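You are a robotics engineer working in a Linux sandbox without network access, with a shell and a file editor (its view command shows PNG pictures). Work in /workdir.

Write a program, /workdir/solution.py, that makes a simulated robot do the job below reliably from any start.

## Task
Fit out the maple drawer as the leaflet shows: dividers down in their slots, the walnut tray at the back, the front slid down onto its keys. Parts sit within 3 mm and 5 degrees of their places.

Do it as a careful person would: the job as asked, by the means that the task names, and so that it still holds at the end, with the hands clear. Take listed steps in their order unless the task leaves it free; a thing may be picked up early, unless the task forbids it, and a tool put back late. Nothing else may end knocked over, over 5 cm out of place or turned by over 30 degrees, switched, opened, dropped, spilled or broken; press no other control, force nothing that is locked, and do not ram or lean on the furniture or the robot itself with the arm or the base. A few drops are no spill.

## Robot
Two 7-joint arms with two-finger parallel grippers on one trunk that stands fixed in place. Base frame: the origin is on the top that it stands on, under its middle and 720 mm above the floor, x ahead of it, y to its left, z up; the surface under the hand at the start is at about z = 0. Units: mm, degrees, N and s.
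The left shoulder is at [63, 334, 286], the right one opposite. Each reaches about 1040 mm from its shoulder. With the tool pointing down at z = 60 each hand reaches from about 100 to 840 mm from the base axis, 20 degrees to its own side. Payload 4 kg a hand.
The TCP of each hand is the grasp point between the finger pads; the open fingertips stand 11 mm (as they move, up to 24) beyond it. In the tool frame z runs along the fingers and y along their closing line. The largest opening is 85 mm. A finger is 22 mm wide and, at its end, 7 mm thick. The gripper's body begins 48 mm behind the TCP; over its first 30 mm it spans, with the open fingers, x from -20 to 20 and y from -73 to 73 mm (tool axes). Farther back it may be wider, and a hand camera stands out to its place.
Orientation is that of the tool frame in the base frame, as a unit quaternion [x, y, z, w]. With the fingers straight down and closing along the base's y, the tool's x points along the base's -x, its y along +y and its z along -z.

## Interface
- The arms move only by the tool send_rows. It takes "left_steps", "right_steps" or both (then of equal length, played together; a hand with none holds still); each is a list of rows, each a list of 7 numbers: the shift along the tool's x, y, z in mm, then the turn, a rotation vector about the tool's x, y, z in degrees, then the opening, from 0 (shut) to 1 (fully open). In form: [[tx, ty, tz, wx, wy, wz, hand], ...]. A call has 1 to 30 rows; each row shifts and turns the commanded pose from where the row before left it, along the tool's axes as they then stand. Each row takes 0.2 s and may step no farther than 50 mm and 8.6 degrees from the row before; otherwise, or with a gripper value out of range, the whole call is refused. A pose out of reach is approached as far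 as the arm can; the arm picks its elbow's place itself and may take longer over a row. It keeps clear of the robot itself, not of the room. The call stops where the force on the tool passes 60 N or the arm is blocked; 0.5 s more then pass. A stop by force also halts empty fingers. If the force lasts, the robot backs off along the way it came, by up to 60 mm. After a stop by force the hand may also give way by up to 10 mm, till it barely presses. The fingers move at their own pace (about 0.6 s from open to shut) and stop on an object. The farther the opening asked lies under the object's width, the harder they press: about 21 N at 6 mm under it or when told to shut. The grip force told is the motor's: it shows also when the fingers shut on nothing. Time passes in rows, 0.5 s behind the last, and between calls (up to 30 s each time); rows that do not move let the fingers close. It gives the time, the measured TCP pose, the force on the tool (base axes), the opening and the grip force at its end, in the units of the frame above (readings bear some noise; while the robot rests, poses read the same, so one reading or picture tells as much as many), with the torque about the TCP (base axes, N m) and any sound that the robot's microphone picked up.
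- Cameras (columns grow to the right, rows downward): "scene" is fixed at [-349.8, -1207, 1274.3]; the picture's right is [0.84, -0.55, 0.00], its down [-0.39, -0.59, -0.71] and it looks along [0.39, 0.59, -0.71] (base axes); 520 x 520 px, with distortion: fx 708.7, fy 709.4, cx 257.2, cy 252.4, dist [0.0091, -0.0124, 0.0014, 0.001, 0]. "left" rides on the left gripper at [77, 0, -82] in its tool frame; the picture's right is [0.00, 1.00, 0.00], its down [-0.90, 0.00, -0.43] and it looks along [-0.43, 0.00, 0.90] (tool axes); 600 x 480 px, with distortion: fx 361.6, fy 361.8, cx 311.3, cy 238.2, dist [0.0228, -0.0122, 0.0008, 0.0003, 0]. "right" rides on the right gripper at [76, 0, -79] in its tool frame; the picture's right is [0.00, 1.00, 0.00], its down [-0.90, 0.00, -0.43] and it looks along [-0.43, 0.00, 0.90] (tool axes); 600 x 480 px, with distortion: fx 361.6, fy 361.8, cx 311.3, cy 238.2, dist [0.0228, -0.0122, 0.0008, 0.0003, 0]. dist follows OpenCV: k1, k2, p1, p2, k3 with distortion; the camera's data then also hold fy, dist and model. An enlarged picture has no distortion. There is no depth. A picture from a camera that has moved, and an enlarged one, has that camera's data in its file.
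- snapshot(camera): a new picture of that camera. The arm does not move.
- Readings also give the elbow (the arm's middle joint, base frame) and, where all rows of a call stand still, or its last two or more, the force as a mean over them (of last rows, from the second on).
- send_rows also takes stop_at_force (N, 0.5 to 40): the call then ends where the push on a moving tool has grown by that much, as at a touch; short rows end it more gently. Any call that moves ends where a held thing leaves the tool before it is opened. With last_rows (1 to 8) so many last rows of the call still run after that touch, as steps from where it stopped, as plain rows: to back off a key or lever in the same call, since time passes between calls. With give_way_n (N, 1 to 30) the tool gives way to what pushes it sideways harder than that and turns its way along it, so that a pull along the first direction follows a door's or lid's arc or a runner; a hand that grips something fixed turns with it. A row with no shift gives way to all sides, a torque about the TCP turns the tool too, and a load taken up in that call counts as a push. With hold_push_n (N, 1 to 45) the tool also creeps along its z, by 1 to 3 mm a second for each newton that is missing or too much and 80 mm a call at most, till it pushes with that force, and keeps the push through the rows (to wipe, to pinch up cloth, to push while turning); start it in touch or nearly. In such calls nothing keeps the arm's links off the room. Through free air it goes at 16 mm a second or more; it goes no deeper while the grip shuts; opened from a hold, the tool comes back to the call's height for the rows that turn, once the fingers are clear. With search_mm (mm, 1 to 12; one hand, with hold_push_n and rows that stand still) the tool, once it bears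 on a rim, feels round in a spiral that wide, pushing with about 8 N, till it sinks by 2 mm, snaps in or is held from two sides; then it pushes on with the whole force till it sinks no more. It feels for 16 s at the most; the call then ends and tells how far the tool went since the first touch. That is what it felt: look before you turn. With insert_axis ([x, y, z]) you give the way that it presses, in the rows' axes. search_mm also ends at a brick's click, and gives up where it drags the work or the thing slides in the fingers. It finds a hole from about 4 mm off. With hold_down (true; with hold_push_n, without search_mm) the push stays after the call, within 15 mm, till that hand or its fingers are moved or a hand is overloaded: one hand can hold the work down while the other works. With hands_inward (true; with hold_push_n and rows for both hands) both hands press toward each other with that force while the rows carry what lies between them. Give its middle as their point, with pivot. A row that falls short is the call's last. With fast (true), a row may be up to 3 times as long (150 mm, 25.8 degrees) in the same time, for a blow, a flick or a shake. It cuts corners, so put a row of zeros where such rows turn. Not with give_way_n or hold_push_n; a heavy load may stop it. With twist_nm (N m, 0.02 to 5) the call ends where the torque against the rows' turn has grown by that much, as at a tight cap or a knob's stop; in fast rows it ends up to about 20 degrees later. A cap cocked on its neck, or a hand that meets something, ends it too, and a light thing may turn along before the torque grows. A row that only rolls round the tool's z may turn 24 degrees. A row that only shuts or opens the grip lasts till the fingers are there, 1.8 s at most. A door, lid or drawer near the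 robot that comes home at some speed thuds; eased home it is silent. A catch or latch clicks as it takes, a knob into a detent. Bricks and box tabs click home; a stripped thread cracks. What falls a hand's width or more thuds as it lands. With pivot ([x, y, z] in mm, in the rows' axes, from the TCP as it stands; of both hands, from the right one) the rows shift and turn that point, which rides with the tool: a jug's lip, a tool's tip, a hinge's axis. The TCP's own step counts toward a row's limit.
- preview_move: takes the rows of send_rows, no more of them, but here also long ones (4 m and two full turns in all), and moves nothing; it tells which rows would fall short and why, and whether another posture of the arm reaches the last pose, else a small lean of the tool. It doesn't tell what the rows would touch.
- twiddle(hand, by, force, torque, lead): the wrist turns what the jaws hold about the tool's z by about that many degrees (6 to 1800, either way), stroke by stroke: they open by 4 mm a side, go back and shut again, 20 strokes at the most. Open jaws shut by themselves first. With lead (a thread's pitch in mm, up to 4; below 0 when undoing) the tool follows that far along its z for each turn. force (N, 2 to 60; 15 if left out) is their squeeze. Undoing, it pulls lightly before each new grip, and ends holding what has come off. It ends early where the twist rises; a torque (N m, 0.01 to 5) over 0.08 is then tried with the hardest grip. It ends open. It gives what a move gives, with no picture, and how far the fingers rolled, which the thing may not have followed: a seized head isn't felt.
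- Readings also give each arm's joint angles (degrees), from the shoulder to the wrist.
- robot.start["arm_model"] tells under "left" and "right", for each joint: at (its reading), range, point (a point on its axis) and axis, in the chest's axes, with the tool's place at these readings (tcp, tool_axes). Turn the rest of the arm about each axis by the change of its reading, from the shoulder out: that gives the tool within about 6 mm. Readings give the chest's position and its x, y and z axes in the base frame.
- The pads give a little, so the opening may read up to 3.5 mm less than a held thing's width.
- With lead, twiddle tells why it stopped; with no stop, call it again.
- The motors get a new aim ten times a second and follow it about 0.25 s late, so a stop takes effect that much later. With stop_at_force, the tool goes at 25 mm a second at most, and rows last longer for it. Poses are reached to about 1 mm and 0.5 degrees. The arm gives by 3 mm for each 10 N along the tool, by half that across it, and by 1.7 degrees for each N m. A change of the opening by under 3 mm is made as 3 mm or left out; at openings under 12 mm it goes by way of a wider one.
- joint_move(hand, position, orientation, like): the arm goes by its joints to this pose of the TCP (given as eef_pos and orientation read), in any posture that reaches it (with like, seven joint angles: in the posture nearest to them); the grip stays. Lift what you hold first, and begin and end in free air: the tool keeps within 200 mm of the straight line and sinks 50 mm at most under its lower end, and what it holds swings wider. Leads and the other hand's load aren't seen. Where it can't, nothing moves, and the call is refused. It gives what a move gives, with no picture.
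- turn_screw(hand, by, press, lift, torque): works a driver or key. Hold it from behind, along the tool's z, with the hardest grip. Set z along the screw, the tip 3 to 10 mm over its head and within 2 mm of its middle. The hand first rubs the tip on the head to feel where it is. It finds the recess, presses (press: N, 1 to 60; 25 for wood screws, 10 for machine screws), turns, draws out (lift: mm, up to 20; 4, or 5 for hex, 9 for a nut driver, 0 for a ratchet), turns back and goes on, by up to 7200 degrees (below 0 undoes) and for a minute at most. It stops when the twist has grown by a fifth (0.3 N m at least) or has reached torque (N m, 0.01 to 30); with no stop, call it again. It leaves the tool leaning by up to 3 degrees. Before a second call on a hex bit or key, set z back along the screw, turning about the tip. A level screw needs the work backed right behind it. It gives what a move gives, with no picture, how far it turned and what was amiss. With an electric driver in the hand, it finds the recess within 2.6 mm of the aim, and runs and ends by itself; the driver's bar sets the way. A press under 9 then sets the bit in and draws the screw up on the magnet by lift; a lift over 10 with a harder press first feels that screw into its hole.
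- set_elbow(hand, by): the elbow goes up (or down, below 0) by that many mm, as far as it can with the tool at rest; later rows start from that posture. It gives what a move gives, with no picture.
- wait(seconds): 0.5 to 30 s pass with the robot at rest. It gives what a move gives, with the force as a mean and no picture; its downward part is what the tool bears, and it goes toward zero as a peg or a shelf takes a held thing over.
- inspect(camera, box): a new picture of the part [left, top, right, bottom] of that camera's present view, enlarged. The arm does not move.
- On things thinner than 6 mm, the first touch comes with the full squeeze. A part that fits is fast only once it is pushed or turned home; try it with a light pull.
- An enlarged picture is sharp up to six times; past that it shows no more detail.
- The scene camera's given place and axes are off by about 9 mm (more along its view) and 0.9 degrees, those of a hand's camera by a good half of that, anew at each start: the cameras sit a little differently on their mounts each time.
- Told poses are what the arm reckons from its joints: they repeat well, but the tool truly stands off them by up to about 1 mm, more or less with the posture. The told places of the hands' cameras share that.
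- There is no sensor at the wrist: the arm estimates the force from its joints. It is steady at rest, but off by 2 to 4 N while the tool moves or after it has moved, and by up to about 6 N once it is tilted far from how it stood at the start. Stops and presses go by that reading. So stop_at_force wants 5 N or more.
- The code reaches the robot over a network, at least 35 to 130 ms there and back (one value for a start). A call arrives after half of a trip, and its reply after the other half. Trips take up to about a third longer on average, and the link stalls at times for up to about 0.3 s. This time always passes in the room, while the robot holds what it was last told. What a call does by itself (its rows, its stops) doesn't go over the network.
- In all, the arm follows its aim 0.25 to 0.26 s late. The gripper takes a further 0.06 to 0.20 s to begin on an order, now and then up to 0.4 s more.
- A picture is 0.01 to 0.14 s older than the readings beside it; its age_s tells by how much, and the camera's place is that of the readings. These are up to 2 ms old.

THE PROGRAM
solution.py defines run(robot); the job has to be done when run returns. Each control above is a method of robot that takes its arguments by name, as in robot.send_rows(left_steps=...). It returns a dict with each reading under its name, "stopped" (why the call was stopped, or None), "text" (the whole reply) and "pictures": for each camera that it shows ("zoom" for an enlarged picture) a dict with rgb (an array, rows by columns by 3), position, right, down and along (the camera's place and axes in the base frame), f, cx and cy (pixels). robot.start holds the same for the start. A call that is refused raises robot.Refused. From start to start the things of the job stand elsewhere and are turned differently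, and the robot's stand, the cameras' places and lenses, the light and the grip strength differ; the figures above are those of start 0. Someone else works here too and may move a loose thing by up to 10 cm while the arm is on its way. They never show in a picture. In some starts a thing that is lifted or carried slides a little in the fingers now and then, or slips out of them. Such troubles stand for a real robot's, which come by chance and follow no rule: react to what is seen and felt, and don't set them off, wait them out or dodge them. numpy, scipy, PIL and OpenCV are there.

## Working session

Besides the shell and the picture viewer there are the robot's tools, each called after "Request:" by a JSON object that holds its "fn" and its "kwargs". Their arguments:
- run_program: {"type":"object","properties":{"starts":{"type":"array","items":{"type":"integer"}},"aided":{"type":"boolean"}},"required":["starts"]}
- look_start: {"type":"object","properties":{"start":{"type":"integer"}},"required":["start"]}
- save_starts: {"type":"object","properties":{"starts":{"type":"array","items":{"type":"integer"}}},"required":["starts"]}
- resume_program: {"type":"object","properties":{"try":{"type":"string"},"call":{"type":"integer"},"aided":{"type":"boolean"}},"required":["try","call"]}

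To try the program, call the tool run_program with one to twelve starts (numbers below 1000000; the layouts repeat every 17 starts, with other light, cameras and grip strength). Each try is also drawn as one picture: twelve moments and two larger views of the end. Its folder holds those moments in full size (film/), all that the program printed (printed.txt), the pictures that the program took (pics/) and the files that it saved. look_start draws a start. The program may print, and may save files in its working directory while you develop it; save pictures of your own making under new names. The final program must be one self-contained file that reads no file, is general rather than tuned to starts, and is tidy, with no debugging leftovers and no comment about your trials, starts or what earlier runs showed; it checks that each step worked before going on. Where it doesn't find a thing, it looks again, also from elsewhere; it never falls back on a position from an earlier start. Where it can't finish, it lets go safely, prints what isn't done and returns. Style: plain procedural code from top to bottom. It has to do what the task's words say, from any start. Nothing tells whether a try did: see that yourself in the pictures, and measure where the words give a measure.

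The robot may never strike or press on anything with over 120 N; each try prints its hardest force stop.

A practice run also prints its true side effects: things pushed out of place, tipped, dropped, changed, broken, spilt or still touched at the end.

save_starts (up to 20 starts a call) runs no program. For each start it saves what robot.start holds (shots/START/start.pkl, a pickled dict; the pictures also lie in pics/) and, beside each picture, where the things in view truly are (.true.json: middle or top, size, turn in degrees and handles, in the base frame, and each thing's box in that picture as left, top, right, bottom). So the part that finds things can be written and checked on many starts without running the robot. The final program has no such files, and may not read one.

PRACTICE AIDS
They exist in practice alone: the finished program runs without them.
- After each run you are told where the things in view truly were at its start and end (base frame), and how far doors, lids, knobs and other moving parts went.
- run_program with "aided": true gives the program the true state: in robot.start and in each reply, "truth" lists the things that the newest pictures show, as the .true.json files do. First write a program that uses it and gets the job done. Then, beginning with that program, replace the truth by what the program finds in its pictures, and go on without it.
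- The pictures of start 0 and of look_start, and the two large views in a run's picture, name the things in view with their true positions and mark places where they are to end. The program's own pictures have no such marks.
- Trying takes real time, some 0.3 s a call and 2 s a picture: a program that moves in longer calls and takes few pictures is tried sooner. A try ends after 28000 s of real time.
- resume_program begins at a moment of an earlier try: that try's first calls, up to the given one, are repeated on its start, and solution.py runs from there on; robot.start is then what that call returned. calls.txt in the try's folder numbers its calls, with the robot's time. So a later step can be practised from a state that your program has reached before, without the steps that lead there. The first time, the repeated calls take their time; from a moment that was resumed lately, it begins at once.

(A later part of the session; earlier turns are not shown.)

```bash
cd /workdir; cat src/d_finding.py src/e_taking.py
```

```text
# ---------------------------------------------------------------- finding the things

GOOD_SCORE = 0.42
TABLE = (np.array([[(-900, -1500, -90), (1500, 1500, 0)]], float), np.eye(4))
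LEAFLET = (np.array([[(x, -380, 0), (800, 350, z)] for x, z in ((580, 80), (615, 170), (655, 270))], float), np.eye(4))
TABLE_SPOTS = [np.array([x, y, 40.0]) for y in range(-500, 501, 200) for x in (250, 450)]


def new_thing(job, kind, pose, lost=False):
    thing = SimpleNamespace(kind=kind, shape=SHAPES[kind], pose=pose, parent=None, lost=lost, seated=False)
    job.things.append(thing)
    return thing


def middle_of(thing):
    return carry(place_of(thing), [0, 0, -thing.shape.size[2] / 2])


def free_hand(job, spot):
    """The empty hand on the side of the spot, with the other one out of its way."""
    hand = min(job.hands, key=lambda hand: (bool(load_of(job, hand)), -hand.side * spot[1]))
    park(job, hand.other)
    hand.opening = 85
    return hand


def survey(job, hand, x, y):
    travel(job, hand, tool_pose(x, y, 490, 180))
    return look(job, hand)


def look_around(job, hand, spot, distance):
    """Views of a spot from four sides."""
    views = []
    for turn, pitches in ((90, (0, -15)), (0, (0, -10)), (0, (30, 20, -25)), (-90, (0, -15))):
        poses = [view_pose(spot, bearing(hand, spot) + 180 + hand.side * turn, distance, pitch) for pitch in pitches]
        travel(job, hand, within_reach(hand, min(poses, key=lambda pose: strain(hand, pose))))
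        views.append(look(job, hand))
    return views


def refit(job, views, thing, spread, doubt):
    """Fit a thing anew near where it is taken to be, and give the score. A poor fit changes nothing."""
    guess, others = place_of(thing), obstacles(job, thing)
    pose, score = settle(views, thing.shape, guess, spread, others, 600 + 60 * int(max(spread)))
    pose = refine(views, thing.shape, pose, doubt, others, guess)
    log('refit', thing.kind, round(score, 2), numbers(inv(guess) @ pose)) #dev
    show(views[-1], [(thing.shape, pose, others)], thing.kind) #dev
    if score > GOOD_SCORE - 0.07:
        put(thing, pose)
    return score


def still_there(job, views, thing):
    """Follow a thing that may have been pushed along the table; it is lost if its place shows empty."""
    others = obstacles(job, thing)
    shown = sum(len(in_sight(view, thing.shape, place_of(thing), others)[0]) for view in views)
    if not thing.lost and shown > 0.15 * len(thing.shape.points) * len(views):
        thing.lost = refit(job, views, thing, (12, 12, 0.5, 0, 0, 2), (9, 9, 0.5, 0.1, 0.1, 2)) < GOOD_SCORE
    return not thing.lost


def calibrate(job, hand, view):
    """Find the box, and from its looks from several sides how the camera really sits on the hand."""
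    shape = SHAPES['box']
    corners = corners_of([((-150, -125, -40), (150, 125, 0))])
    box, score = locate(view, shape, 85, spread=(6, 6, 12, 0, 0, 1.5))
    log('box', score, numbers(box)) #dev
    if score < GOOD_SCORE:
        return False
    box, sights = level(box, 85), []
    views = look_around(job, hand, box[:3, 3], 340)
    for view in views:
        pose, _ = settle([view], shape, box, (20, 20, 14, 1, 1, 2), tries=3000)
        pose, _ = settle([view], shape, pose, (4, 4, 6, 1.5, 1.5, 0.7))
        sights.append(inv(view.eye) @ refine([view], shape, pose, (20, 20, 20, 3, 3, 3)))

    def misfit(guess):
        mount, place = shift(*guess[:6]), box @ shift(*guess[6:])
        gaps = [(carry(view.told @ mount @ sight, corners) - carry(place, corners)).ravel() * 300 / sight[2, 3]
                for view, sight in zip(views, sights)]
        return np.concatenate(gaps + [guess[:3] / 20, guess[3:6] / 2, guess[8:11] * [1.0, 4, 4]])

    result = least_squares(misfit, np.zeros(12))
    log('calib', hand.name, result.x, result.fun.std()) #dev
    if result.fun.std() > 0.6:
        return False
    hand.mount = shift(*result.x[:6])
    box = box @ shift(*result.x[6:])
    for view in views:
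        view.eye = view.told @ hand.mount
    job.box.pose = max((box, box @ HALF_TURN), key=lambda pose: score_of(views, shape, pose))
    job.box.lost = False
    return True


def find_box(job, hand):
    """Find the box again after it was moved."""
    old = job.box.pose
    for dx, dy in ((0, 0), (0, 90), (0, -90), (-90, 0)):
        spot = old[:3, 3] + [dx, dy, 0]
        travel(job, hand, within_reach(hand, view_pose(spot, bearing(hand, spot) + 180, 480)))
        views = [look(job, hand)]
        carried = [(t.shape.blocks, place_of(t)) for t in job.things if t.parent is hand]
        pose, score = locate(views[0], job.box.shape, 85, carried)
        log('BOX again', score, numbers(inv(old) @ pose)) #dev
        if score > GOOD_SCORE - 0.07:
            job.box.pose, job.box.lost = min((pose, pose @ HALF_TURN), key=lambda pose: -pose[:3, 0] @ old[:3, 0]), False
            if still_there(job, views, job.box):
                return
    raise RuntimeError('the box is not to be seen')


def find_rack(job, hand, number, view):
    """Find a rack by the parts that stand in it, and take a closer look at it."""
    members = RACKS[number].members
    group = group_shape([(SHAPES[kind], place) for kind, place in members])
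    others = obstacles(job)
    pose, score = locate(view, group, 46, others)
    log('rack', score, numbers(pose)) #dev
    if score < GOOD_SCORE - 0.07:
        return False
    views = []
    for turn in (90, -90):
        travel(job, hand, easiest(hand, [view_pose(pose[:3, 3], yaw_of(pose) + turn + a, 320) for a in (-60, -30, 0, 30, 60)]))
        views.append(look(job, hand))
    pose, score = max((settle(views, group, pose @ turn, (3, 3, 2, 0, 0, 1), others) for turn in (np.eye(4), HALF_TURN)),
                      key=lambda entry: entry[1])
    if score < GOOD_SCORE:
        return False
    pose = refine(views, group, pose, (5, 5, 1, 0.1, 0.1, 1), others)
    log('rack', score, numbers(pose)) #dev
    for kind, place in members:
        new_thing(job, kind, pose @ place)
    job.racks.append((RACKS[number].blocks, pose))
    return True


def search(job, thing):
    """Look for a lost part around where it was last, then farther and farther off."""
    last = middle_of(thing) * [1, 1, 0] + [0, 0, 40]
    spots = [last] + sorted(TABLE_SPOTS, key=lambda spot: norm(spot - last))
    for _ in range(len(spots)):
        spot = spots.pop(0)
        hand = free_hand(job, spot)
        views = look_around(job, hand, spot, 330)
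        for other in job.things:
            if other.kind in ('box', 'tray', 'front') and other.parent is None:
                still_there(job, views, other)
        if job.box.lost:
            find_box(job, hand)
        others = obstacles(job)
        pose, score = locate_anyhow(views, thing.shape, spot, [thing.pose], others + job.racks, others + job.racks + [TABLE])
        log('SEARCH', thing.kind, score, numbers(pose)); searched(job, views, thing, spot, pose, score) #dev
        if score > GOOD_SCORE - 0.04:
            thing.pose = pose
            if norm(middle_of(thing)[:2] - spot[:2]) < 110:
                thing.lost = False
                return
            spots.insert(0, middle_of(thing) * [1, 1, 0] + [0, 0, 40])
    raise RuntimeError(f'a {thing.kind} part is not to be seen')


def take_stock(job):
    """Each hand finds the box, and then the rack and the loose part on its side."""
    for hand, number, kind, height in zip(job.hands[::-1], (1, 0), ('tray', 'front'), (33, 107)):
        park(job, hand.other)
        if not any(calibrate(job, hand, survey(job, hand, x, hand.side * y))
                   for x, y in ((480, 90), (480, 0), (400, 0), (520, -80), (400, 180))):
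            raise RuntimeError('the box is not to be seen')
        for x, y in ((490, 420), (490, 280), (420, 520), (400, 350), (520, 150)):
            view = survey(job, hand, x, hand.side * y)
            if find_rack(job, hand, number, view):
                break
        else:
            raise RuntimeError('a rack is not to be seen')
        pose, score = locate(view, SHAPES[kind], height, obstacles(job), (5, 5, 4, 0, 0, 1.5))
        log(kind, score, numbers(pose)) #dev
        thing = new_thing(job, kind, pose if score > GOOD_SCORE else job.racks[-1][1], lost=score <= GOOD_SCORE)
        if thing.lost or not still_there(job, look_around(job, hand, middle_of(thing), 330), thing):
            search(job, thing)


# ---------------------------------------------------------------- taking a part

def holds(thing):
    """Where the fingers can take a part: a pose on it (z inward, y across), the width there, offsets, depths."""
    length, width, height = thing.shape.size
    offsets = np.arange(8, length / 2 - 9, 8 if length < 100 else 16)
    offsets = np.r_[0, offsets, -offsets]
    if thing.kind == 'tray':
        return [(shift(y=y) @ DOWN, 8, offsets, range(10, 22, 2)) for y in (-48, 48)]
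    if thing.kind == 'front':
        found = [(shift(0, -32, -52.5, rx=-90) @ shift(rz=turn), 22, [0], (14, 10)) for turn in range(0, 180, 30)]
        edge, width, depths = shift(y=-3), 22, (14, 22, 30)
    else:
        found = [(shift(0, 3 * side, -height / 2, rx=90 * side), height, offsets, (5, 10)) for side in (-1, 1)]
        edge, depths = np.eye(4), range(10, 22, 2)
    return found + [(edge @ DOWN, width, offsets, depths), (edge @ shift(z=-height), width, offsets, depths[::2])] + [
        (edge @ shift(end * length / 2, 0, -height / 2, ry=-90 * end), width, [0], depths[::2]) for end in (-1, 1)]


def grips(thing):
    """Ways to take a part as it lies, the best first. Only a grip on its top, near the middle, is fit to seat it."""
    place, found = place_of(thing), []
    leans = {lean: shift(ry=lean) for lean in range(-60, 61, 5)}
    for hold, width, offsets, depths in holds(thing):
        _, across, inward = -(place @ hold)[2, :3]
        slope = -np.degrees(np.arctan2(across, inward)) if inward > -0.5 and abs(across) > 0.05 else 0
        for roll, lean, turn in product({0, *np.clip([slope / 2, slope], -35, 35)}, leans, (np.eye(4), HALF_TURN)):
            slant, finish = shift(rx=roll), turn @ leans[lean] @ shift(z=-tip(width))
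            tilt = np.degrees(np.arccos(np.clip(-(place @ hold @ slant @ finish)[2, 2], -1, 1)))
            if tilt > 70 or (abs(lean) > 25 and tilt > abs(lean) - 1):
                continue
            for offset, depth in product(offsets, depths):
                at, sunk = hold @ frame(np.eye(3), [offset, 0, 0]), frame(np.eye(3), [0, 0, depth]) @ finish
                fit = hold[2, 2] < -0.9 and abs(offset) <= min(40, thing.shape.size[0] / 4)
                cost = tilt / 4 + abs(lean) / 4 + abs(roll) / 2 - depth + (abs(offset) / 3 if fit else 45 + abs(abs(offset) - 36) / 2)
                deeper = frame(np.eye(3), [0, 0, width / 2 * abs(np.sin(np.radians(roll)))])
                found.append(SimpleNamespace(cost=cost, fit=fit, width=width, opening=width + 9 + abs(roll) / 3,
                                             reach=at @ slant @ deeper @ sunk, grip=at @ sunk))
    return sorted(found, key=lambda option: option.cost)


def way_back(pose):
    """The steepest way in which open fingers come off what they straddle."""
    way = np.array([0, 0, 1]) - pose[2, 1] * pose[:3, 1]
    return way / norm(way) if pose[2, 2] < -0.8 else -pose[:3, 2]


def seat_cost(job, hand, thing, grip, width, parent, seat):
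    """What it costs to seat a part that is held in this way; infinite where the hand has no room."""
    final = place_of(parent) @ seat @ shift(z=STOP_SHORT.get(thing.kind, 0)) @ grip
    room = clearance(carry(final, gripper_outline(width + 6)), obstacles(job, thing) + job.racks + [LEAFLET])
    effort = strain(hand, final) + strain(hand, shift(z=110) @ final) + posture(hand, final).turn / 100
    return effort + 5 * max(0, 3 - room) if room > 0.5 else np.inf


def choose_grip(job, hands, thing, parent, seats):
    """The hand and the grip that reach a part with ease and have room; None if there is none."""
    place = place_of(thing)
    others = obstacles(job) + job.racks + [TABLE, LEAFLET]
    if thing.parent is hands[0].other:
        others.append((gripper_blocks(told(job, thing.parent, 'opening')) + [[-2], [2]], thing.parent.pose))
    best, least = None, 150
    for option, hand in product(grips(thing), hands):
        pose = place @ option.reach
        total = option.cost + 6 * (hand.parked and not hand.other.parked)
        if option.cost > least:
            break
        total += 15 * sum(norm(pose - failed) < 9 for failed in job.failed)
        total += strain(hand, pose) + strain(hand, shift(*(110 * way_back(pose))) @ pose)
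        if total > least:
            continue
        outline = carry(pose, gripper_outline(option.opening))
        room = clearance(outline, others)
        if room < 0.5 or min(clearance(outline + gap * way_back(pose), others) for gap in (10, 25, 50)) < 0.5:
            continue
        total += 5 * max(0, 3 - room)
        if option.fit and total < least:
            total += min(60, *(seat_cost(job, hand, thing, option.grip, option.width, parent, seat) for seat in seats))
        if total < least:
            best, least = SimpleNamespace(hand=hand, **vars(option)), total
            best.note = f'room {room:.1f} turn {posture(hand, pose).turn:.0f}' #dev
    if best: log('grip', thing.kind, best.hand.name, 'fit' if best.fit else 'UNFIT', f'{best.cost:.0f}/{least:.0f} w {best.width}', numbers(DOWN @ best.grip @ shift(z=tip(best.width))).round(), best.note) #dev
    return best


def holding(job, hand, thing):
    """Whether the part is still between the fingers. If not, it is lost, and the hand rises."""
    if thing.parent is hand and told(job, hand, 'opening') < 2.5:
        log('DROPPED', thing.kind, hand.pose[:3, 3]) #dev
        let_go(job, hand, thing, 12)
        thing.lost = True
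    return thing.parent is hand


def let_go(job, hand, thing, opening):
    """Open the fingers and draw them off the part."""
    if thing.parent is hand:
        thing.pose, thing.parent = place_of(thing), None
    set_fingers(job, hand, opening)
    move(job, hand, shift(*(45 * way_back(hand.pose))) @ hand.pose, 15)


def pick(job, thing, plan):
    """Come near, look once more, feel the way down and shut the fingers. Tells whether they hold the part."""
    hand = plan.hand
    hand.opening = plan.opening
    pose = place_of(thing) @ plan.reach
    job.failed.append(pose)
    if not travel(job, hand, shift(*(110 * way_back(pose))) @ pose):
        return False
    axes = np.abs(place_of(thing)[:3, :3].T @ pose[:3, :3])
    doubt = np.r_[axes @ [0.7, 2, 0.3], axes @ [0.1, 0.05, 0.5]]
    if refit(job, [look(job, hand)], thing, 1.3 * doubt, doubt) < GOOD_SCORE - 0.07:
        return False
    pose = place_of(thing) @ plan.reach
    move(job, hand, shift(*(60 * way_back(pose))) @ pose)
    move(job, hand, pose, 5, 2, stop_at_force=10)
    if norm(measured(job, hand)[:3, 3] - pose[:3, 3]) < 4:
        set_fingers(job, hand, 0)
        log('closed', told(job, hand, 'opening'), told(job, hand, 'grip_force'), numbers(inv(pose) @ measured(job, hand)), told(job, hand, 'ft_force')) #dev
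        if abs(told(job, hand, 'opening') - plan.width) < 3.5:
            missed = numbers(inv(measured(job, hand)) @ pose) * [1, 0, 1, 0, 1, 0]
            thing.parent, thing.pose, thing.width = hand, shift(*missed) @ inv(plan.grip), plan.width
            job.failed.pop()
            return True
    let_go(job, hand, thing, plan.opening)
    return False


def lift(job, hand, thing):
    """Raise a part off what bears it, setting it level if it nearly is."""
    place = place_of(thing)
    corners = corners_of(thing.shape.blocks)
    aim = level(place) if place[2, 2] > 0.9 and abs(place[2, 1]) < 0.1 else place
    rise = 25 + (carry(place, corners) - carry(aim, corners))[:, 2].max()
    free = move(job, hand, shift(z=rise) @ aim @ inv(thing.pose), 5, stop_at_force=22)
    if holding(job, hand, thing) and not free:
        job.failed.append(hand.pose)
        let_go(job, hand, thing, thing.width + 9)
    return thing.parent is hand


def watch(job, hand, thing):
    """Let the other hand's camera tell how a part sits between the fingers, for it may have slid."""
    other, place, spot = hand.other, place_of(thing), middle_of(thing)

    def drawback(pose):
        sight = spot - (pose @ MOUNT)[:3, 3]
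        return (strain(other, pose) + posture(other, pose).turn / 20 - 60 * abs(sight @ place[:3, 1]) / norm(sight)
                + max(0, 200 - other.side * (pose[1, 3] - spot[1])) + max(0, abs(pose[0, 3] - 350) - 190))

    travel(job, other, min((view_pose(spot, yaw, distance, pitch) for yaw in range(0, 360, 10)
                            for distance in (480, 560) for pitch in (-30, -42)), key=drawback))
    view = look(job, other, spot, thing.shape.size[0] + 70)
    watched(job, view, hand, thing) #dev
    fingers, bare = finger_shape(told(job, hand, 'opening')), SimpleNamespace(**{**vars(view), 'blockers': view.blockers[:1]})
    carried = [(thing.shape.blocks, place)]
    seen, clear = settle([bare], fingers, hand.pose, (7, 0, 8, 0, 0, 0), carried, 4000)
    view.eye = hand.pose @ inv(refine([bare], fingers, seen, (1, 0, 1, 0, 0, 0), carried)) @ view.eye
    others = obstacles(job, thing)
    tipping = 8 if thing.kind == 'tray' else 0
    fits = [settle([view], thing.shape, place, np.array([5, 0, 12, tipping, 12, 0]) * share, others, 2000) for share in (0.15, 0.4, 1)]
    pose, score = max(fits, key=lambda entry: entry[1])
    pose = refine([view], thing.shape, pose, (2, 0.2, 2, tipping / 3, 2, 0.05), others)
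    scores = [score_of([view], thing.shape, pose @ flip, others) for flip in flips(thing.shape)]
    log('SLIDE', round(clear, 2), round(score, 2), numbers(inv(place) @ pose), np.round(scores, 2)); show(view, [(thing.shape, pose, others)], 'obs') #dev
    if min(clear, score) > GOOD_SCORE - 0.07:
        put(thing, pose)


def hand_over(job, thing, parent, seats):
    """Hold a part out, so that the other hand can take it by its top."""
    giver, taker = thing.parent, thing.parent.other
    centre = shift(z=thing.shape.size[2] / 2)

    def effort(place):
        first = place @ inv(thing.pose)
        second = easiest(taker, [place @ shift(z=10, rz=turn) @ DOWN for turn in (0, 180)])
        wrists = [pose[:3, 3] - 310 * pose[:3, 2] for pose in (first, second)]
        return (strain(giver, first) + strain(taker, second) + strain(taker, second @ shift(z=-110))
                + max(0, 400 - giver.side * (wrists[0][1] - wrists[1][1])) / 10
                + sum(max(0, wrist[0] - 480) for wrist in wrists) / 5
                + 20 * max(first[2, 2], second[2, 2]) + abs(place[2, 0]) * thing.shape.size[0] / 10)

    turns = Rotation.random(2500, random_state=0).as_matrix()
    place = min((frame(turn, [370, 0, 220]) @ centre for turn in turns), key=effort)
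    log('hold out', effort(place), numbers(place)) #dev
    travel(job, giver, place @ inv(thing.pose))
    if not holding(job, giver, thing):
        return
    views = [look(job, giver), look(job, taker, middle_of(thing), 450)]
    refit(job, views, thing, (4, 4, 4, 15, 5, 5), (4, 4, 4, 15, 8, 8))
    plan = choose_grip(job, [taker], thing, parent, seats)
    width = thing.width
    if plan and pick(job, thing, plan):
        let_go(job, giver, thing, width + 12)
        park(job, giver)
        holding(job, taker, thing)
    else:
        park(job, taker)
        set_fingers(job, giver, 0)
        holding(job, giver, thing)
```

```bash
cd /workdir; cat src/f_job.py
```

```text
# ---------------------------------------------------------------- the job

# How far above its seat a part meets the mouth of a slot, a notch or a key.
MOUTHS = {'long': (77,), 'cross': (77, 20), 'middle': (40, 20), 'side': (77, 40, 20),
          'tray': (37,), 'slat': (28,), 'front': (71,)}
# The front is let go before the inner finger meets the box, and pushed the rest of the way.
STOP_SHORT = {'front': 14}
FRONT_SEAT = shift(0, -133, 20)


def drag_box(job, way):
    """Take the box by the wall that faces against the way, and slide it along the table."""
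    box = job.box
    hand = free_hand(job, box.pose[:3, 3] - 150 * way / norm(way))
    walls = [shift(0, -119), shift(144, 0, rz=90), shift(0, 119, rz=180), shift(-144, 0, rz=270)]
    others = obstacles(job)
    poses = [box.pose @ wall @ shift(along, 0, tip(12) - 16, rz=turn) @ DOWN
             for wall in walls for along in (0, -40, 40) for turn in (0, 180)]
    grip = min(poses, key=lambda pose: strain(hand, pose) + posture(hand, pose).turn / 50
               + norm(np.cross(pose[:3, 3] - box.pose[:3, 3], way / norm(way))) / 10
               + 20 * max(0, 2 - clearance(carry(pose, gripper_outline(26)), others + [LEAFLET])))
    hand.opening = 26
    travel(job, hand, shift(z=110) @ grip)
    if still_there(job, [look(job, hand)], box):
        move(job, hand, shift(z=25) @ grip)
        if move(job, hand, grip, stop_at_force=12):
            set_fingers(job, hand, 0)
            move(job, hand, shift(*way) @ grip, 3, 2, stop_at_force=25)
            box.pose = shift(*(measured(job, hand) - grip)[:2, 3]) @ box.pose
        let_go(job, hand, box, 26)
    travel(job, hand, within_reach(hand, view_pose(box.pose[:3, 3], bearing(hand, box.pose[:3, 3]) + 180, 340)))
    if not still_there(job, [look(job, hand)], box):
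        find_box(job, hand)


def make_room(job):
    """Slide the box a little if the hand would not fit between it and a rack, or the front not before it."""
    box = job.box
    waiting = [t for t in job.things if t.parent is None and not t.lost and t is not box]
    racked = [t for t in waiting if t.shape.size[1] == 6 and abs(t.pose[2, 3] - 6 - t.shape.size[2]) < 3 and t.pose[2, 2] > 0.99]
    fingers = [carry(t.pose @ shift(z=tip(6) - 14) @ DOWN, gripper_outline(15)[:-60]) for t in racked]
    fingers = np.vstack(fingers + [[(0, 0, 999)]])
    front = carry(box.pose @ FRONT_SEAT, [(x, y, -100) for x in np.linspace(-155, 155, 32) for y in (-13, 8)])
    walls = carry(box.pose, block_shape([((-150, -131, -80), (150, 125, -70))], 10).points)
    solids = [(t.shape.blocks, t.pose) for t in waiting] + job.racks + [LEAFLET]

    def shortfall(way):
        rooms = (clearance(fingers - way, [(box.shape.blocks, box.pose)]), clearance(front + way, job.racks))
        return sum(max(0, 2.5 - room) for room in rooms) + max(0, -clearance(walls + way, solids)) / 3

    if shortfall(np.zeros(3)) > 1:
        ways = [length * np.array([np.cos(a), np.sin(a), 0]) for length in range(4, 45, 4) for a in np.radians(range(0, 360, 30))]
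        way = min(ways, key=lambda way: norm(way) + 20 * shortfall(way))
        log('room', shortfall(np.zeros(3)), way, shortfall(way)) #dev
        if shortfall(way) < shortfall(np.zeros(3)) - 1:
            drag_box(job, way * (1 + 3 / norm(way)))


def line_up(job, hand, thing, parent):
    """See in one picture how the part sits in the hand and where the box stands. Tells whether that is found."""
    views = [look(job, hand)]
    true_held(job, views[-1], thing) #dev
    refit(job, views, thing, (1, 1, 0, 0, 0, 0.5), (0.5, 1, 0.1, 0.02, 0.05, 0.5))
    if not still_there(job, views, job.box):
        return False
    if parent is not job.box:
        refit(job, views, parent, (3, 5, 1, 0, 0, 1), (3, 5, 0.5, 0.1, 0.1, 1))
    return True


def sway(thing, row, size):
    """A small to and fro of the part: sideways, lengthwise and round its upright."""
    side, along, twist = np.sin(2 * np.pi * row / np.array([8, 10, 13])) * size
    if thing.kind == 'front':
        return shift(1.5 * along, 1.2 * min(size, 1.7) + 0.5 * side)
    return shift(0.9 * along, side, rz=np.degrees(0.6 * twist / (thing.shape.size[0] / 2)))


def lower(job, hand, thing, goal):
    """Let a part down, swaying all the while and slowly at each mouth. Gives the height left above its seat."""
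    mouths, end = MOUTHS[thing.kind], STOP_SHORT.get(thing.kind, -1.5)
    height = mouths[0] + 4
    for size in (1.2, 1.7, 2.2):
        heights = [height]
        while heights[-1] > end:
            slow = any(-4 < heights[-1] - mouth < 4 for mouth in mouths) or (size > 1.2 and len(heights) < 20)
            heights.append(max(end, heights[-1] - (0.33 if slow else 1.5)))
        poses = [goal @ shift(z=z) @ sway(thing, row, size * min(1, (z - end) / 6)) @ inv(thing.pose)
                 for row, z in enumerate(heights + [end] * 2)]
        follow(job, hand, poses, stop_at_force=12)
        height = (inv(goal) @ measured(job, hand) @ thing.pose)[2, 3]
        log('LOWERED', size, numbers(inv(goal) @ measured(job, hand) @ thing.pose), told(job, hand, 'ft_force')) #dev
        if height < end + 4.5 or told(job, hand, 'opening') < 2.5:
            break
    return height - end


def insert(job, hand, thing, parent, seats):
    """Carry a part over its seat, line it up and let it down. Gives the seat where it was let go, if it was."""
    entry, aside = MOUTHS[thing.kind][0], -6 * (thing.kind == 'front')
    seat = min(seats, key=lambda seat: seat_cost(job, hand, thing, inv(thing.pose), thing.width, parent, seat))

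    def over(height, y=aside):
        return place_of(parent) @ seat @ shift(0, y, height) @ inv(thing.pose)

    hover = 110 + thing.shape.size[2] - (place_of(parent) @ seat)[2, 3]
    travel(job, hand, over(hover))
    if not holding(job, hand, thing) or not line_up(job, hand, thing, parent):
        return None
    watch(job, hand, thing)
    move(job, hand, over(hover))
    move(job, hand, over(entry + 7), 5, 2, stop_at_force=12)
    if not holding(job, hand, thing) or not line_up(job, hand, thing, parent):
        return None
    left = lower(job, hand, thing, place_of(parent) @ seat)
    if not holding(job, hand, thing):
        return None
    if left < 11:
        let_go(job, hand, thing, thing.width + 7)
        return seat
    move(job, hand, over(hover, 0), 5, stop_at_force=25)
    holding(job, hand, thing)
    return None


def push_home(job, hand, place):
    """Push a part down with the shut fingertips on the middle of its top."""
    set_fingers(job, hand, 0)
    pose = min([place @ shift(z=tip(0), rz=turn) @ DOWN for turn in (0, 180)], key=lambda pose: norm(pose - hand.pose))
    move(job, hand, shift(z=25) @ pose)
    move(job, hand, shift(z=-6) @ pose, 3, 2, stop_at_force=18)
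    log('pushed', numbers(inv(pose) @ measured(job, hand)), told(job, hand, 'ft_force')) #dev
    move(job, hand, shift(z=40) @ pose, 15)


def look_at_seat(job, hand, thing, parent, seat):
    """Look at a part that was let go from both sides; it is lost if it doesn't show near its seat."""
    thing.pose, views = place_of(parent) @ seat, []
    above = shift(z=75) @ hand.pose
    for side in (-60, 60):
        move(job, hand, within_reach(hand, above @ shift(y=side)), rest=2)
        views.append(look(job, hand))
    still_there(job, views, job.box)
    if parent is not job.box:
        refit(job, views, parent, (2, 2, 1, 0, 0, 0.5), (3, 3, 0.7, 0.2, 0.2, 1))
    thing.pose = place_of(parent) @ seat
    thing.lost = refit(job, views, thing, (1, 1, 4, 0, 3, 0.5), (1, 1, 5, 0.5, 3, 0.5)) < GOOD_SCORE


def seat_taken(thing, parent, seats):
    """The seat that a part is in, if any. A part that is the same both ways may be turned round."""
    corners = corners_of(thing.shape.blocks)
    for seat, flip in product(seats, flips(thing.shape)[:4 if thing.kind == 'slat' else 1]):
        gaps = np.abs(carry(inv(place_of(parent) @ seat) @ thing.pose @ flip, corners) - corners).max(0)
        if (gaps < ([2.8, 3, 2.2] if thing.kind == 'tray' else [2.5, 2.5, 2.2])).all():
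            return seat
    return None


def fit_part(job, thing, parent, seats):
    """Bring a part into one of the seats, whatever befalls it on the way."""
    job.failed = []
    for _ in range(16):
        hand = next((hand for hand in job.hands if thing.parent is hand), None)
        if job.box.lost:
            find_box(job, hand or free_hand(job, job.box.pose[:3, 3]))
            make_room(job)
        elif thing.lost:
            search(job, thing)
        elif hand is None:
            seat = seat_taken(thing, parent, seats)
            if seat is not None:
                thing.parent, thing.pose, thing.seated = parent, seat, True
                return
            plan = choose_grip(job, job.hands, thing, parent, seats)
            if plan is None:
                raise RuntimeError(f'a {thing.kind} part lies where the fingers have no room')
            park(job, plan.hand.other)
            thing.lost = not (pick(job, thing, plan) and lift(job, plan.hand, thing))
            tried(job, thing) #dev
        elif min(seat_cost(job, hand, thing, inv(thing.pose), thing.width, parent, seat) for seat in seats) > 60 or not by_top(thing):
            hand_over(job, thing, parent, seats)
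        else:
            park(job, hand.other)
            seat = insert(job, hand, thing, parent, seats)
            if seat is not None:
                if thing.kind in STOP_SHORT:
                    push_home(job, hand, place_of(parent) @ seat)
                look_at_seat(job, hand, thing, parent, seat)
    raise RuntimeError(f'a {thing.kind} part does not go into its place')


def by_top(thing):
    """Whether a part is held by its faces, from its top and near its middle."""
    grip = inv(thing.pose)
    return abs(grip[1, 1]) > 0.9 and grip[2, 2] < -0.4 and abs(carry(grip, [0, 0, 20])[0]) < min(48, thing.shape.size[0] / 4 + 6)


def both_ways(seat):
    return [seat, seat @ HALF_TURN]


# The leaflet's steps: the part, what it goes into, and the seats that it may take.
STEPS = ([('long', 'box', [shift(x, 0, -37, rz=90)]) for x in (-46, 46)]
         + [('cross', 'box', both_ways(shift(0, y, -37))) for y in (64, 12)]
         + [('middle', 'box', both_ways(shift(0, -70, -37)))]
         + [('side', 'box', [shift(92.3, -40, -37), shift(-92.3, -40, -37, rz=180)])] * 2
         + [('tray', 'box', both_ways(shift(0, 59.8, -4)))]
         + [('slat', 'tray', [seat for x in (-65.8, 0, 65.8) for seat in both_ways(shift(x, rz=90))])] * 3
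         + [('front', 'box', [FRONT_SEAT])])


def assemble(job):
    for kind, into, seats in STEPS[sum(t.seated for t in job.things):]:
        log('=====', kind); checkpoint(job) #dev
        thing = next(t for t in job.things if t.kind == kind and not t.seated)
        parent = next(t for t in job.things if t.kind == into)
        taken = [t.pose[:3, 3] for t in job.things if t.parent is parent]
        make_room(job)
        fit_part(job, thing, parent, [seat for seat in seats if all(norm(seat[:3, 3] - spot) > 20 for spot in taken)])


def run(robot):
    left, right = new_hand('left', 1), new_hand('right', -1)
    left.other, right.other = right, left
    job = SimpleNamespace(robot=robot, reply=robot.start, hands=[left, right], things=[], racks=[], failed=[])
    job.box = new_thing(job, 'box', shift(350, 0, 85), lost=True)
    for hand in job.hands:
        hand.pose = measured(job, hand)
        if 'STATE' not in globals(): #dev
         unwind(job, hand)
    job = resumed(job) #dev
    try:
        if not job.racks: #dev
         take_stock(job)
        assemble(job)
    except (RuntimeError, robot.Refused) as trouble:
        print('Not done:', trouble)
        log(traceback.format_exc()) #dev
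    for hand in job.hands:
        park(job, hand)
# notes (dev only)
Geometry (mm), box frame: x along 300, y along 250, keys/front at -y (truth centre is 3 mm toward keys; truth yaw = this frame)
box 300x250x85 wall 12 floor 8; slots 7 wide 4 deep, no lead-in; long slots x=+-46; side slots y=-40 (CORRECTED) (side div), 12, 64 (cross)
```

```bash
cd /workdir; cat dev/build.py dev/brief.sh dev/data.py dev/ed.py; ls dev; ls runs; cat /tmp/t17.py /tmp/t18.py
```

```text
# usage: build.py [final] [extra.py] [NAME=python-expr] [resume=runs/xxx:call]
import sys,glob,pickle,base64,zlib
src=''.join(open(f).read() for f in sorted(glob.glob('/workdir/src/[a-z]_*.py')))
if 'final' in sys.argv:
    src=''.join(l for l in src.splitlines(True) if not l.rstrip().endswith('#dev')).replace('         take_stock','        take_stock').replace('         unwind(job, hand)\n    try','        unwind(job, hand)\n    try')
else:
    for a in sys.argv[1:]:
        if a.startswith('resume='):
            d,n=a[7:].split(':'); pts=pickle.load(open(d+'/notes.pkl','rb'))[1]
            if int(n) not in pts: sys.exit(f'checkpoints: {sorted(pts)}')
            src+=f'\nSTATE={base64.b64encode(zlib.compress(pts[int(n)]))!r}\nSTATE_CALL={n}\n'
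        elif '=' in a: src+='\n'+a+'\n'
        else: src+='\n'+open(a).read()
    src+=open('/workdir/dev/wrap.py').read()
compile(src,'solution.py','exec')
open('/workdir/solution.py','w').write(src); print(len(src.splitlines()),'lines')
#!/bin/bash
# one line per step, plus whatever is unusual
for d in "$@"; do echo "## $d"; python3 - "$d" <<'P'
import sys,re
out=''
for l in open(sys.argv[1]+'/log.txt'):
    l=re.sub(r'\s+',' ',l.strip()); w=l.split(' ')
    if len(w)<2: continue
    if w[1]=='=====': out+='\n'+w[0]+w[2]+':'
    elif w[1]=='LOWERED': out+=' L'+str(round(float(re.findall(r'-?\d+\.?\d*',l.split('[')[2])[2])))
    elif w[1]=='grip': out+=' '+w[3][0]+('' if w[4]=='fit' else '(UNFIT)')
    elif w[1]=='TRUESLIP': out+=' '+' '.join(w[1:])
    elif w[1] in('DROPPED','BOX','room','hold','REFUSED','SOUND','END'): out+=' <'+l[:70]+'>'
    elif w[1]=='LIES': out+=' <'+l+'>' if out or 'WRONG' in l else ''
    elif w[1]=='SEARCH': out+=f' S{w[3]}' if out else ''
    elif w[1]=='STOP' and 'changed by as' not in l: out+=' <'+l[:110]+'>'
    elif 'Error' in w[0]: out+=' <'+l[:90]+'>'
print(out.strip()[:2600].replace('\n',' | '))
P
done
import sys,pickle,json,glob,time,numpy as np,cv2
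np.set_printoptions(precision=2,suppress=True,linewidth=200)
for f in sorted(glob.glob('/workdir/src/[ab]_*.py')): exec(compile(open(f).read(),f,'exec'))
def truth_of(k):
    T={}
    for f in glob.glob(f'/workdir/shots/{k%17}/pics/*.true.json'):
        for t in json.load(open(f))['things']: T[(t['name'],tuple(t['centre']))]=t
    return list(T.values())
def kind_of(n):
    for k in('box','tray','long','cross','middle','side','slat','front','leaflet'):
        if k in n: return k
def true_pose(t):
    k=kind_of(t['name']); P=shift(*t['centre'][:2],t['foot_top_z'][1],rz=t['yaw'])
    return P@shift(y={"box":3,"front":12}.get(k,0))
def load(d):
    S={}
    for s in pickle.load(open(d+'/shots.pkl','rb')):
        p=dict(s['pic'])
        if p['rgb'].ndim<3: p['rgb']=cv2.imdecode(p['rgb'],1)
        S[s['name']]=p
    return S
def draw(view,items,sc=1.5):
    im=np.clip(view.image**2-8,0,255).astype(np.uint8)[:,:,::-1]
    im=cv2.resize(im,None,fx=sc,fy=sc,interpolation=cv2.INTER_CUBIC)
    for shape,pose,*o in items:
        pts,_=in_sight(view,shape,pose,o[0] if o else ())
        for u in pixels(view,carry(inv(view.eye)@pose,pts)):
            cv2.circle(im,tuple(int(round(v*16)) for v in (u+.5)*sc-.5),12,(255,0,0),-1,cv2.LINE_AA,4)
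    return im
def mont(ims,name,cols=2):
    ims=[cv2.resize(i,ims[0].shape[1::-1]) for i in ims]
    while len(ims)%cols: ims.append(ims[0]*0)
    cv2.imwrite(name,np.vstack([np.hstack(ims[i:i+cols]) for i in range(0,len(ims),cols)]))
def calls_of(d):
    C=pickle.load(open(d+'/calls.pkl','rb'))
    return C
def pic_of(C,n):
    p=dict(list(C[n][2]['pictures'].values())[0]); p['rgb']=cv2.imdecode(p['rgb'],1); return p
def load_all():
    import types
    g=globals()
    for f in sorted(glob.glob('/workdir/src/[c-z]_*.py')):
        src=''.join(l for l in open(f).read().splitlines(True))
        exec(compile(src,f,'exec'),g)
    g['log']=lambda *a: print(*[round(float(x),2) if isinstance(x,(float,np.floating)) else x for x in a])
    for n in('show','note','true_held','searched','watched','tried','checkpoint'): g[n]=lambda *a,**k:None
def searches_of(d,what='search'):
    C=calls_of(d); out=[]
    for tag,slim,kind,spot,pose,score,ts,job in pickle.load(open(d+'/notes.pkl','rb'))[0]:
        if tag!=what: continue
        views=[]
        for n,eye,blockers in slim:
            c=next(i for i,c in enumerate(C) if isinstance(c[2],dict) and c[2].get('n')==n)
            v=make_view(pic_of(C,c)); v.told=v.eye; v.eye=eye; v.blockers=blockers; v.n=n; views.append(v)
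        job=pickle.loads(job)
        for t in job.things: t.shape=SHAPES[t.kind]
        job.racks=[(RACKS[k].blocks,p) for k,(b,p) in zip((1,0),job.racks)]
        out.append(SimpleNamespace(views=views,kind=kind,spot=spot,pose=pose,score=score,truth=ts,job=job,run=d))
    return out
def sub(f,a,b):
    f='/workdir/src/'+f; s=open(f).read(); assert s.count(a)==1,(f,a,s.count(a)); open(f,'w').write(s.replace(a,b))
def cut(f,a,b,new):
    """replace from marker a up to (not including) marker b; b=None: to the end"""
    f='/workdir/src/'+f; s=open(f).read(); i=s.index(a); j=len(s) if b is None else s.index(b,i+1); open(f,'w').write(s[:i]+new+s[j:])
brief.sh
build.py
data.py
ed.py
evalsearch.py
fit0.py
lib0.py
lib1.py
mont.py
wrap.py
002_start1
003_start4
004_start4
005_start4
006_start4
007_start4
008_start0
008_start1
008_start10
008_start11
008_start12
008_start2
008_start3
008_start5
008_start6
008_start7
008_start8
008_start9
009_start13
009_start14
009_start15
009_start16
009_start17
009_start18
009_start26
009_start4
010_start4
011_start14
011_start9
012_start20
012_start22
012_start9
013_start4
014_start22
014_start4
015_start4
016_start0
016_start1
016_start2
016_start3
016_start5
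016_start6
017_start0
017_start7
017_start8
017_start9
exec(open('dev/data.py').read()); load_all()
W=pickle.load(open('/tmp/W.pkl','rb'))
travel=lambda *a:True
def mid(kind,P):
    b=SHAPES[kind].blocks.reshape(-1,3); return carry(P,(b.min(0)+b.max(0))/2)
for k,w in enumerate(W):
    v=w.views[0]; job=w.job; hand=next(h for h in job.hands if h.name==w.spot); thing=next(t for t in job.things if t.parent is hand)
    job.reply={hand.name+'_opening':w.score}
    look=lambda *a:v
    L=[]; log=lambda *a:L.append(a)
    watch(job,hand,thing)
    P=place_of(thing); a=L[0]
    e=((np.array(w.truth[0]['centre'])-mid(w.kind,P))@P[:3,:3]).round(1) if w.truth else None
    print(k,w.run[9:],w.kind,a[1],a[2],a[3][[0,2,4]].round(1),a[4],'| err',e,'tilt',w.truth and w.truth[0]['tilt'])
exec(open('dev/data.py').read()); load_all()
W=pickle.load(open('/tmp/W.pkl','rb'))
travel=lambda *a:True
ims=[]
for k in map(int,sys.argv[1:]):
    w=W[k];v=w.views[0]; job=w.job; hand=next(h for h in job.hands if h.name==w.spot); thing=next(t for t in job.things if t.parent is hand)
    job.reply={hand.name+'_opening':w.score}
    look=lambda *a:v; e0=v.eye.copy(); log=lambda *a:0
    watch(job,hand,thing); print(k,hand.name,(v.eye-e0)[:3,3],np.mean(hand.offsets[-6:],0))
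    P=hand.pose
    u=pixels(v,carry(inv(v.eye)@P,[0,0,15])); r=v.lens[0,0]/480*34; z=280/r
    im=np.uint8(255*(draw(v,[],z)/255)**0.6)
    v.blockers=v.blockers[:1]
    for sh,Q,col in((finger_shape(w.score),P,(255,0,0)),(thing.shape,place_of(thing),(0,0,255))):
        pts,_=in_sight(v,sh,Q,[])
        for q in pixels(v,carry(inv(v.eye)@Q,pts)): cv2.circle(im,tuple(int(x) for x in (q+.5)*z-.5),2,col,-1)
    c=((u+.5)*z).astype(int); ims.append(im[max(0,c[1]-280):c[1]+280,max(0,c[0]-240):c[0]+240])
mont(ims,'/tmp/m.jpg',4)
```

```bash
cd /workdir; cat dev/wrap.py; ls /tmp/*.pkl /tmp/t1*.py
```

```text
# ======== development wrapper (not part of the final program)
import os, pickle, traceback, time, base64, zlib
np.set_printoptions(precision=2, suppress=True, linewidth=220, legacy='1.25')
DEV = SimpleNamespace(n=0, calls=[], job=None, file=None, notes=[], points={}, drop=False, rng=np.random.default_rng(globals().get('SEED', 0)), dropped=[])
def log(*a):
    if DEV.file is None: DEV.file = open('log.txt', 'w')
    print(f'[{DEV.n}]', *[round(float(x), 2) if isinstance(x, (float, np.floating)) else x for x in a], file=DEV.file, flush=True)
def _bare(job): return SimpleNamespace(**{k: v for k, v in vars(job).items() if k not in ('robot', 'reply')})
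def checkpoint(job): DEV.points[DEV.n] = pickle.dumps(_bare(job))
def resumed(job):
    if 'STATE' in globals():
        old = pickle.loads(zlib.decompress(base64.b64decode(STATE))); old.robot = job.robot; DEV.n = STATE_CALL
        for t in old.things: t.shape = SHAPES[t.kind]
        old.racks = [(RACKS[k].blocks, p) for k, (b, p) in zip((1, 0), old.racks)]
        old.reply = job.robot.wait(seconds=0.5); job = old
    DEV.job = job
    if 'prepare' in globals(): prepare(job)
    return job
def note(view, hand): view.n = DEV.n; view.mount = hand.mount
def show(view, items, tag='', sc=1.5):
    im = np.clip(view.image**2-8, 0, 255).astype(np.uint8)[:, :, ::-1]
    im = cv2.resize(im, None, fx=sc, fy=sc, interpolation=cv2.INTER_CUBIC)
    for shape, pose, *o in items:
        pts, _ = in_sight(view, shape, pose, o[0] if o else ())
        for u in pixels(view, carry(inv(view.eye)@pose, pts)):
            cv2.circle(im, tuple(int(round(v*16)) for v in (u+.5)*sc-.5), 14, (255, 0, 0), -1, cv2.LINE_AA, 4)
    cv2.putText(im, f'{view.n} {tag}', (5, 25), 0, .8, (0, 0, 255), 2)
    cv2.imwrite(f'fit{view.n:03d}{tag}.jpg', im)
def _true(kind, near, back=1):
    ts = [t for c in DEV.calls[-back:] if isinstance(c[2], dict) for t in c[2].get('truth', []) if kind in t['name']]
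    return min(ts, key=lambda t: norm(np.array(t['centre'])-near)) if ts else None
def _mid(thing, P):
    b = thing.shape.blocks.reshape(-1, 3); return carry(P, (b.min(0)+b.max(0))/2)
def true_held(job, view, thing):
    P = place_of(thing); mid = _mid(thing, P); t = _true(thing.kind, mid)
    if t:
        d = (np.array(t['centre'])-mid)@P[:3, :3]
        log('TRUE' + ('SLIP' if norm(d) > 3 or t['tilt'] > 1 else ''), d.round(1), 'tilt', t['tilt'])
def searched(job, views, thing, spot, pose, score):
    mid = _mid(thing, pose); ts = {tuple(t['centre']): t for c in DEV.calls[-9:] if isinstance(c[2], dict) for t in c[2].get('truth', []) if thing.kind in t['name']}
    known = [middle_of(t) for t in job.things if t.kind == thing.kind and t is not thing]
    ts = [t for c, t in ts.items() if all(norm(np.array(c)-k) > 5 for k in known)]
    if ts: log('LIES', ts[0]['centre'], ts[0]['yaw'], 'tilt', ts[0]['tilt'], 'found', mid.round(), 'tilt', round(np.degrees(np.arccos(pose[2, 2]))), 'OK' if norm(mid-ts[0]['centre']) < 3.5 else 'WRONG')
    slim = [(v.n, v.eye, v.blockers) for v in views]
    DEV.notes.append(('search', slim, thing.kind, spot, pose, score, ts, pickle.dumps(_bare(job))))
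    show(views[1], [(thing.shape, pose, obstacles(job))], 'search')
def watched(job, view, hand, thing):
    P = place_of(thing); t = _true(thing.kind, _mid(thing, P))
    DEV.notes.append(('watch', [(view.n, view.eye, view.blockers)], thing.kind, hand.name, P, told(job, hand, 'opening'), [t] if t else [], pickle.dumps(_bare(job))))
def tried(job, thing):
    if thing.kind in globals().get('DROPS', ()) and not thing.lost and not any(thing is t for t in DEV.dropped):
        DEV.drop = True; DEV.dropped.append(thing)
def _slim(r):
    r = dict(r)
    if r.get('pictures'): r['pictures'] = {k: {a: (cv2.imencode('.png', b)[1] if a == 'rgb' else b) for a, b in p.items()} for k, p in r['pictures'].items()}
    return r
class _Spy:
    def __init__(s, robot):
        s._r = robot; s.start = robot.start; s.Refused = robot.Refused; DEV.calls.append(('start', {}, _slim(robot.start)))
    def __getattr__(s, name):
        def call(**kw):
            if name == 'send_rows' and DEV.drop:
                key = next(k for k in kw if k.endswith('_steps')); rows = [list(r) for r in kw[key]]
                if rows[0][6] == 0 and len(rows) > 8:
                    DEV.drop = False; k = int(DEV.rng.integers(3, len(rows)-3)); rows = rows[:k+5]
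                    for r in rows[k:k+3]: r[6] = 0.6
                    rows += [[0]*7]*2
                    r = dict(call(**{key: rows[:30]})); r['stopped'] = 'forced drop'
                    if r[key[:-5]+'opening'] > 2: r = dict(call(**{key: [[0]*7]*2})); r['stopped'] = 'forced drop'
                    return r
            DEV.n += 1
            try: r = getattr(s._r, name)(**kw)
            except s.Refused as e:
                log('REFUSED', name, e); DEV.calls.append((name, kw, str(e))); raise
            DEV.calls.append((name, kw, dict(_slim(r), n=DEV.n)))
            if r.get('heard'): log('SOUND', r['heard'])
            return r
        return call
_run = run
def run(robot):
    t0 = time.time()
    try: _run(_Spy(robot))
    except SystemExit: pass
    except Exception:
        log(traceback.format_exc()); print(traceback.format_exc()[-300:])
    log('END', round(time.time()-t0), 's real')
    pickle.dump(DEV.calls, open('calls.pkl', 'wb')); pickle.dump((DEV.notes, DEV.points), open('notes.pkl', 'wb'))
/tmp/Ms.pkl
/tmp/Ms2.pkl
/tmp/W.pkl
/tmp/cal.pkl
/tmp/t1.py
/tmp/t10.py
/tmp/t11.py
/tmp/t12.py
/tmp/t13.py
/tmp/t14.py
/tmp/t15.py
/tmp/t16.py
/tmp/t17.py
/tmp/t18.py
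```

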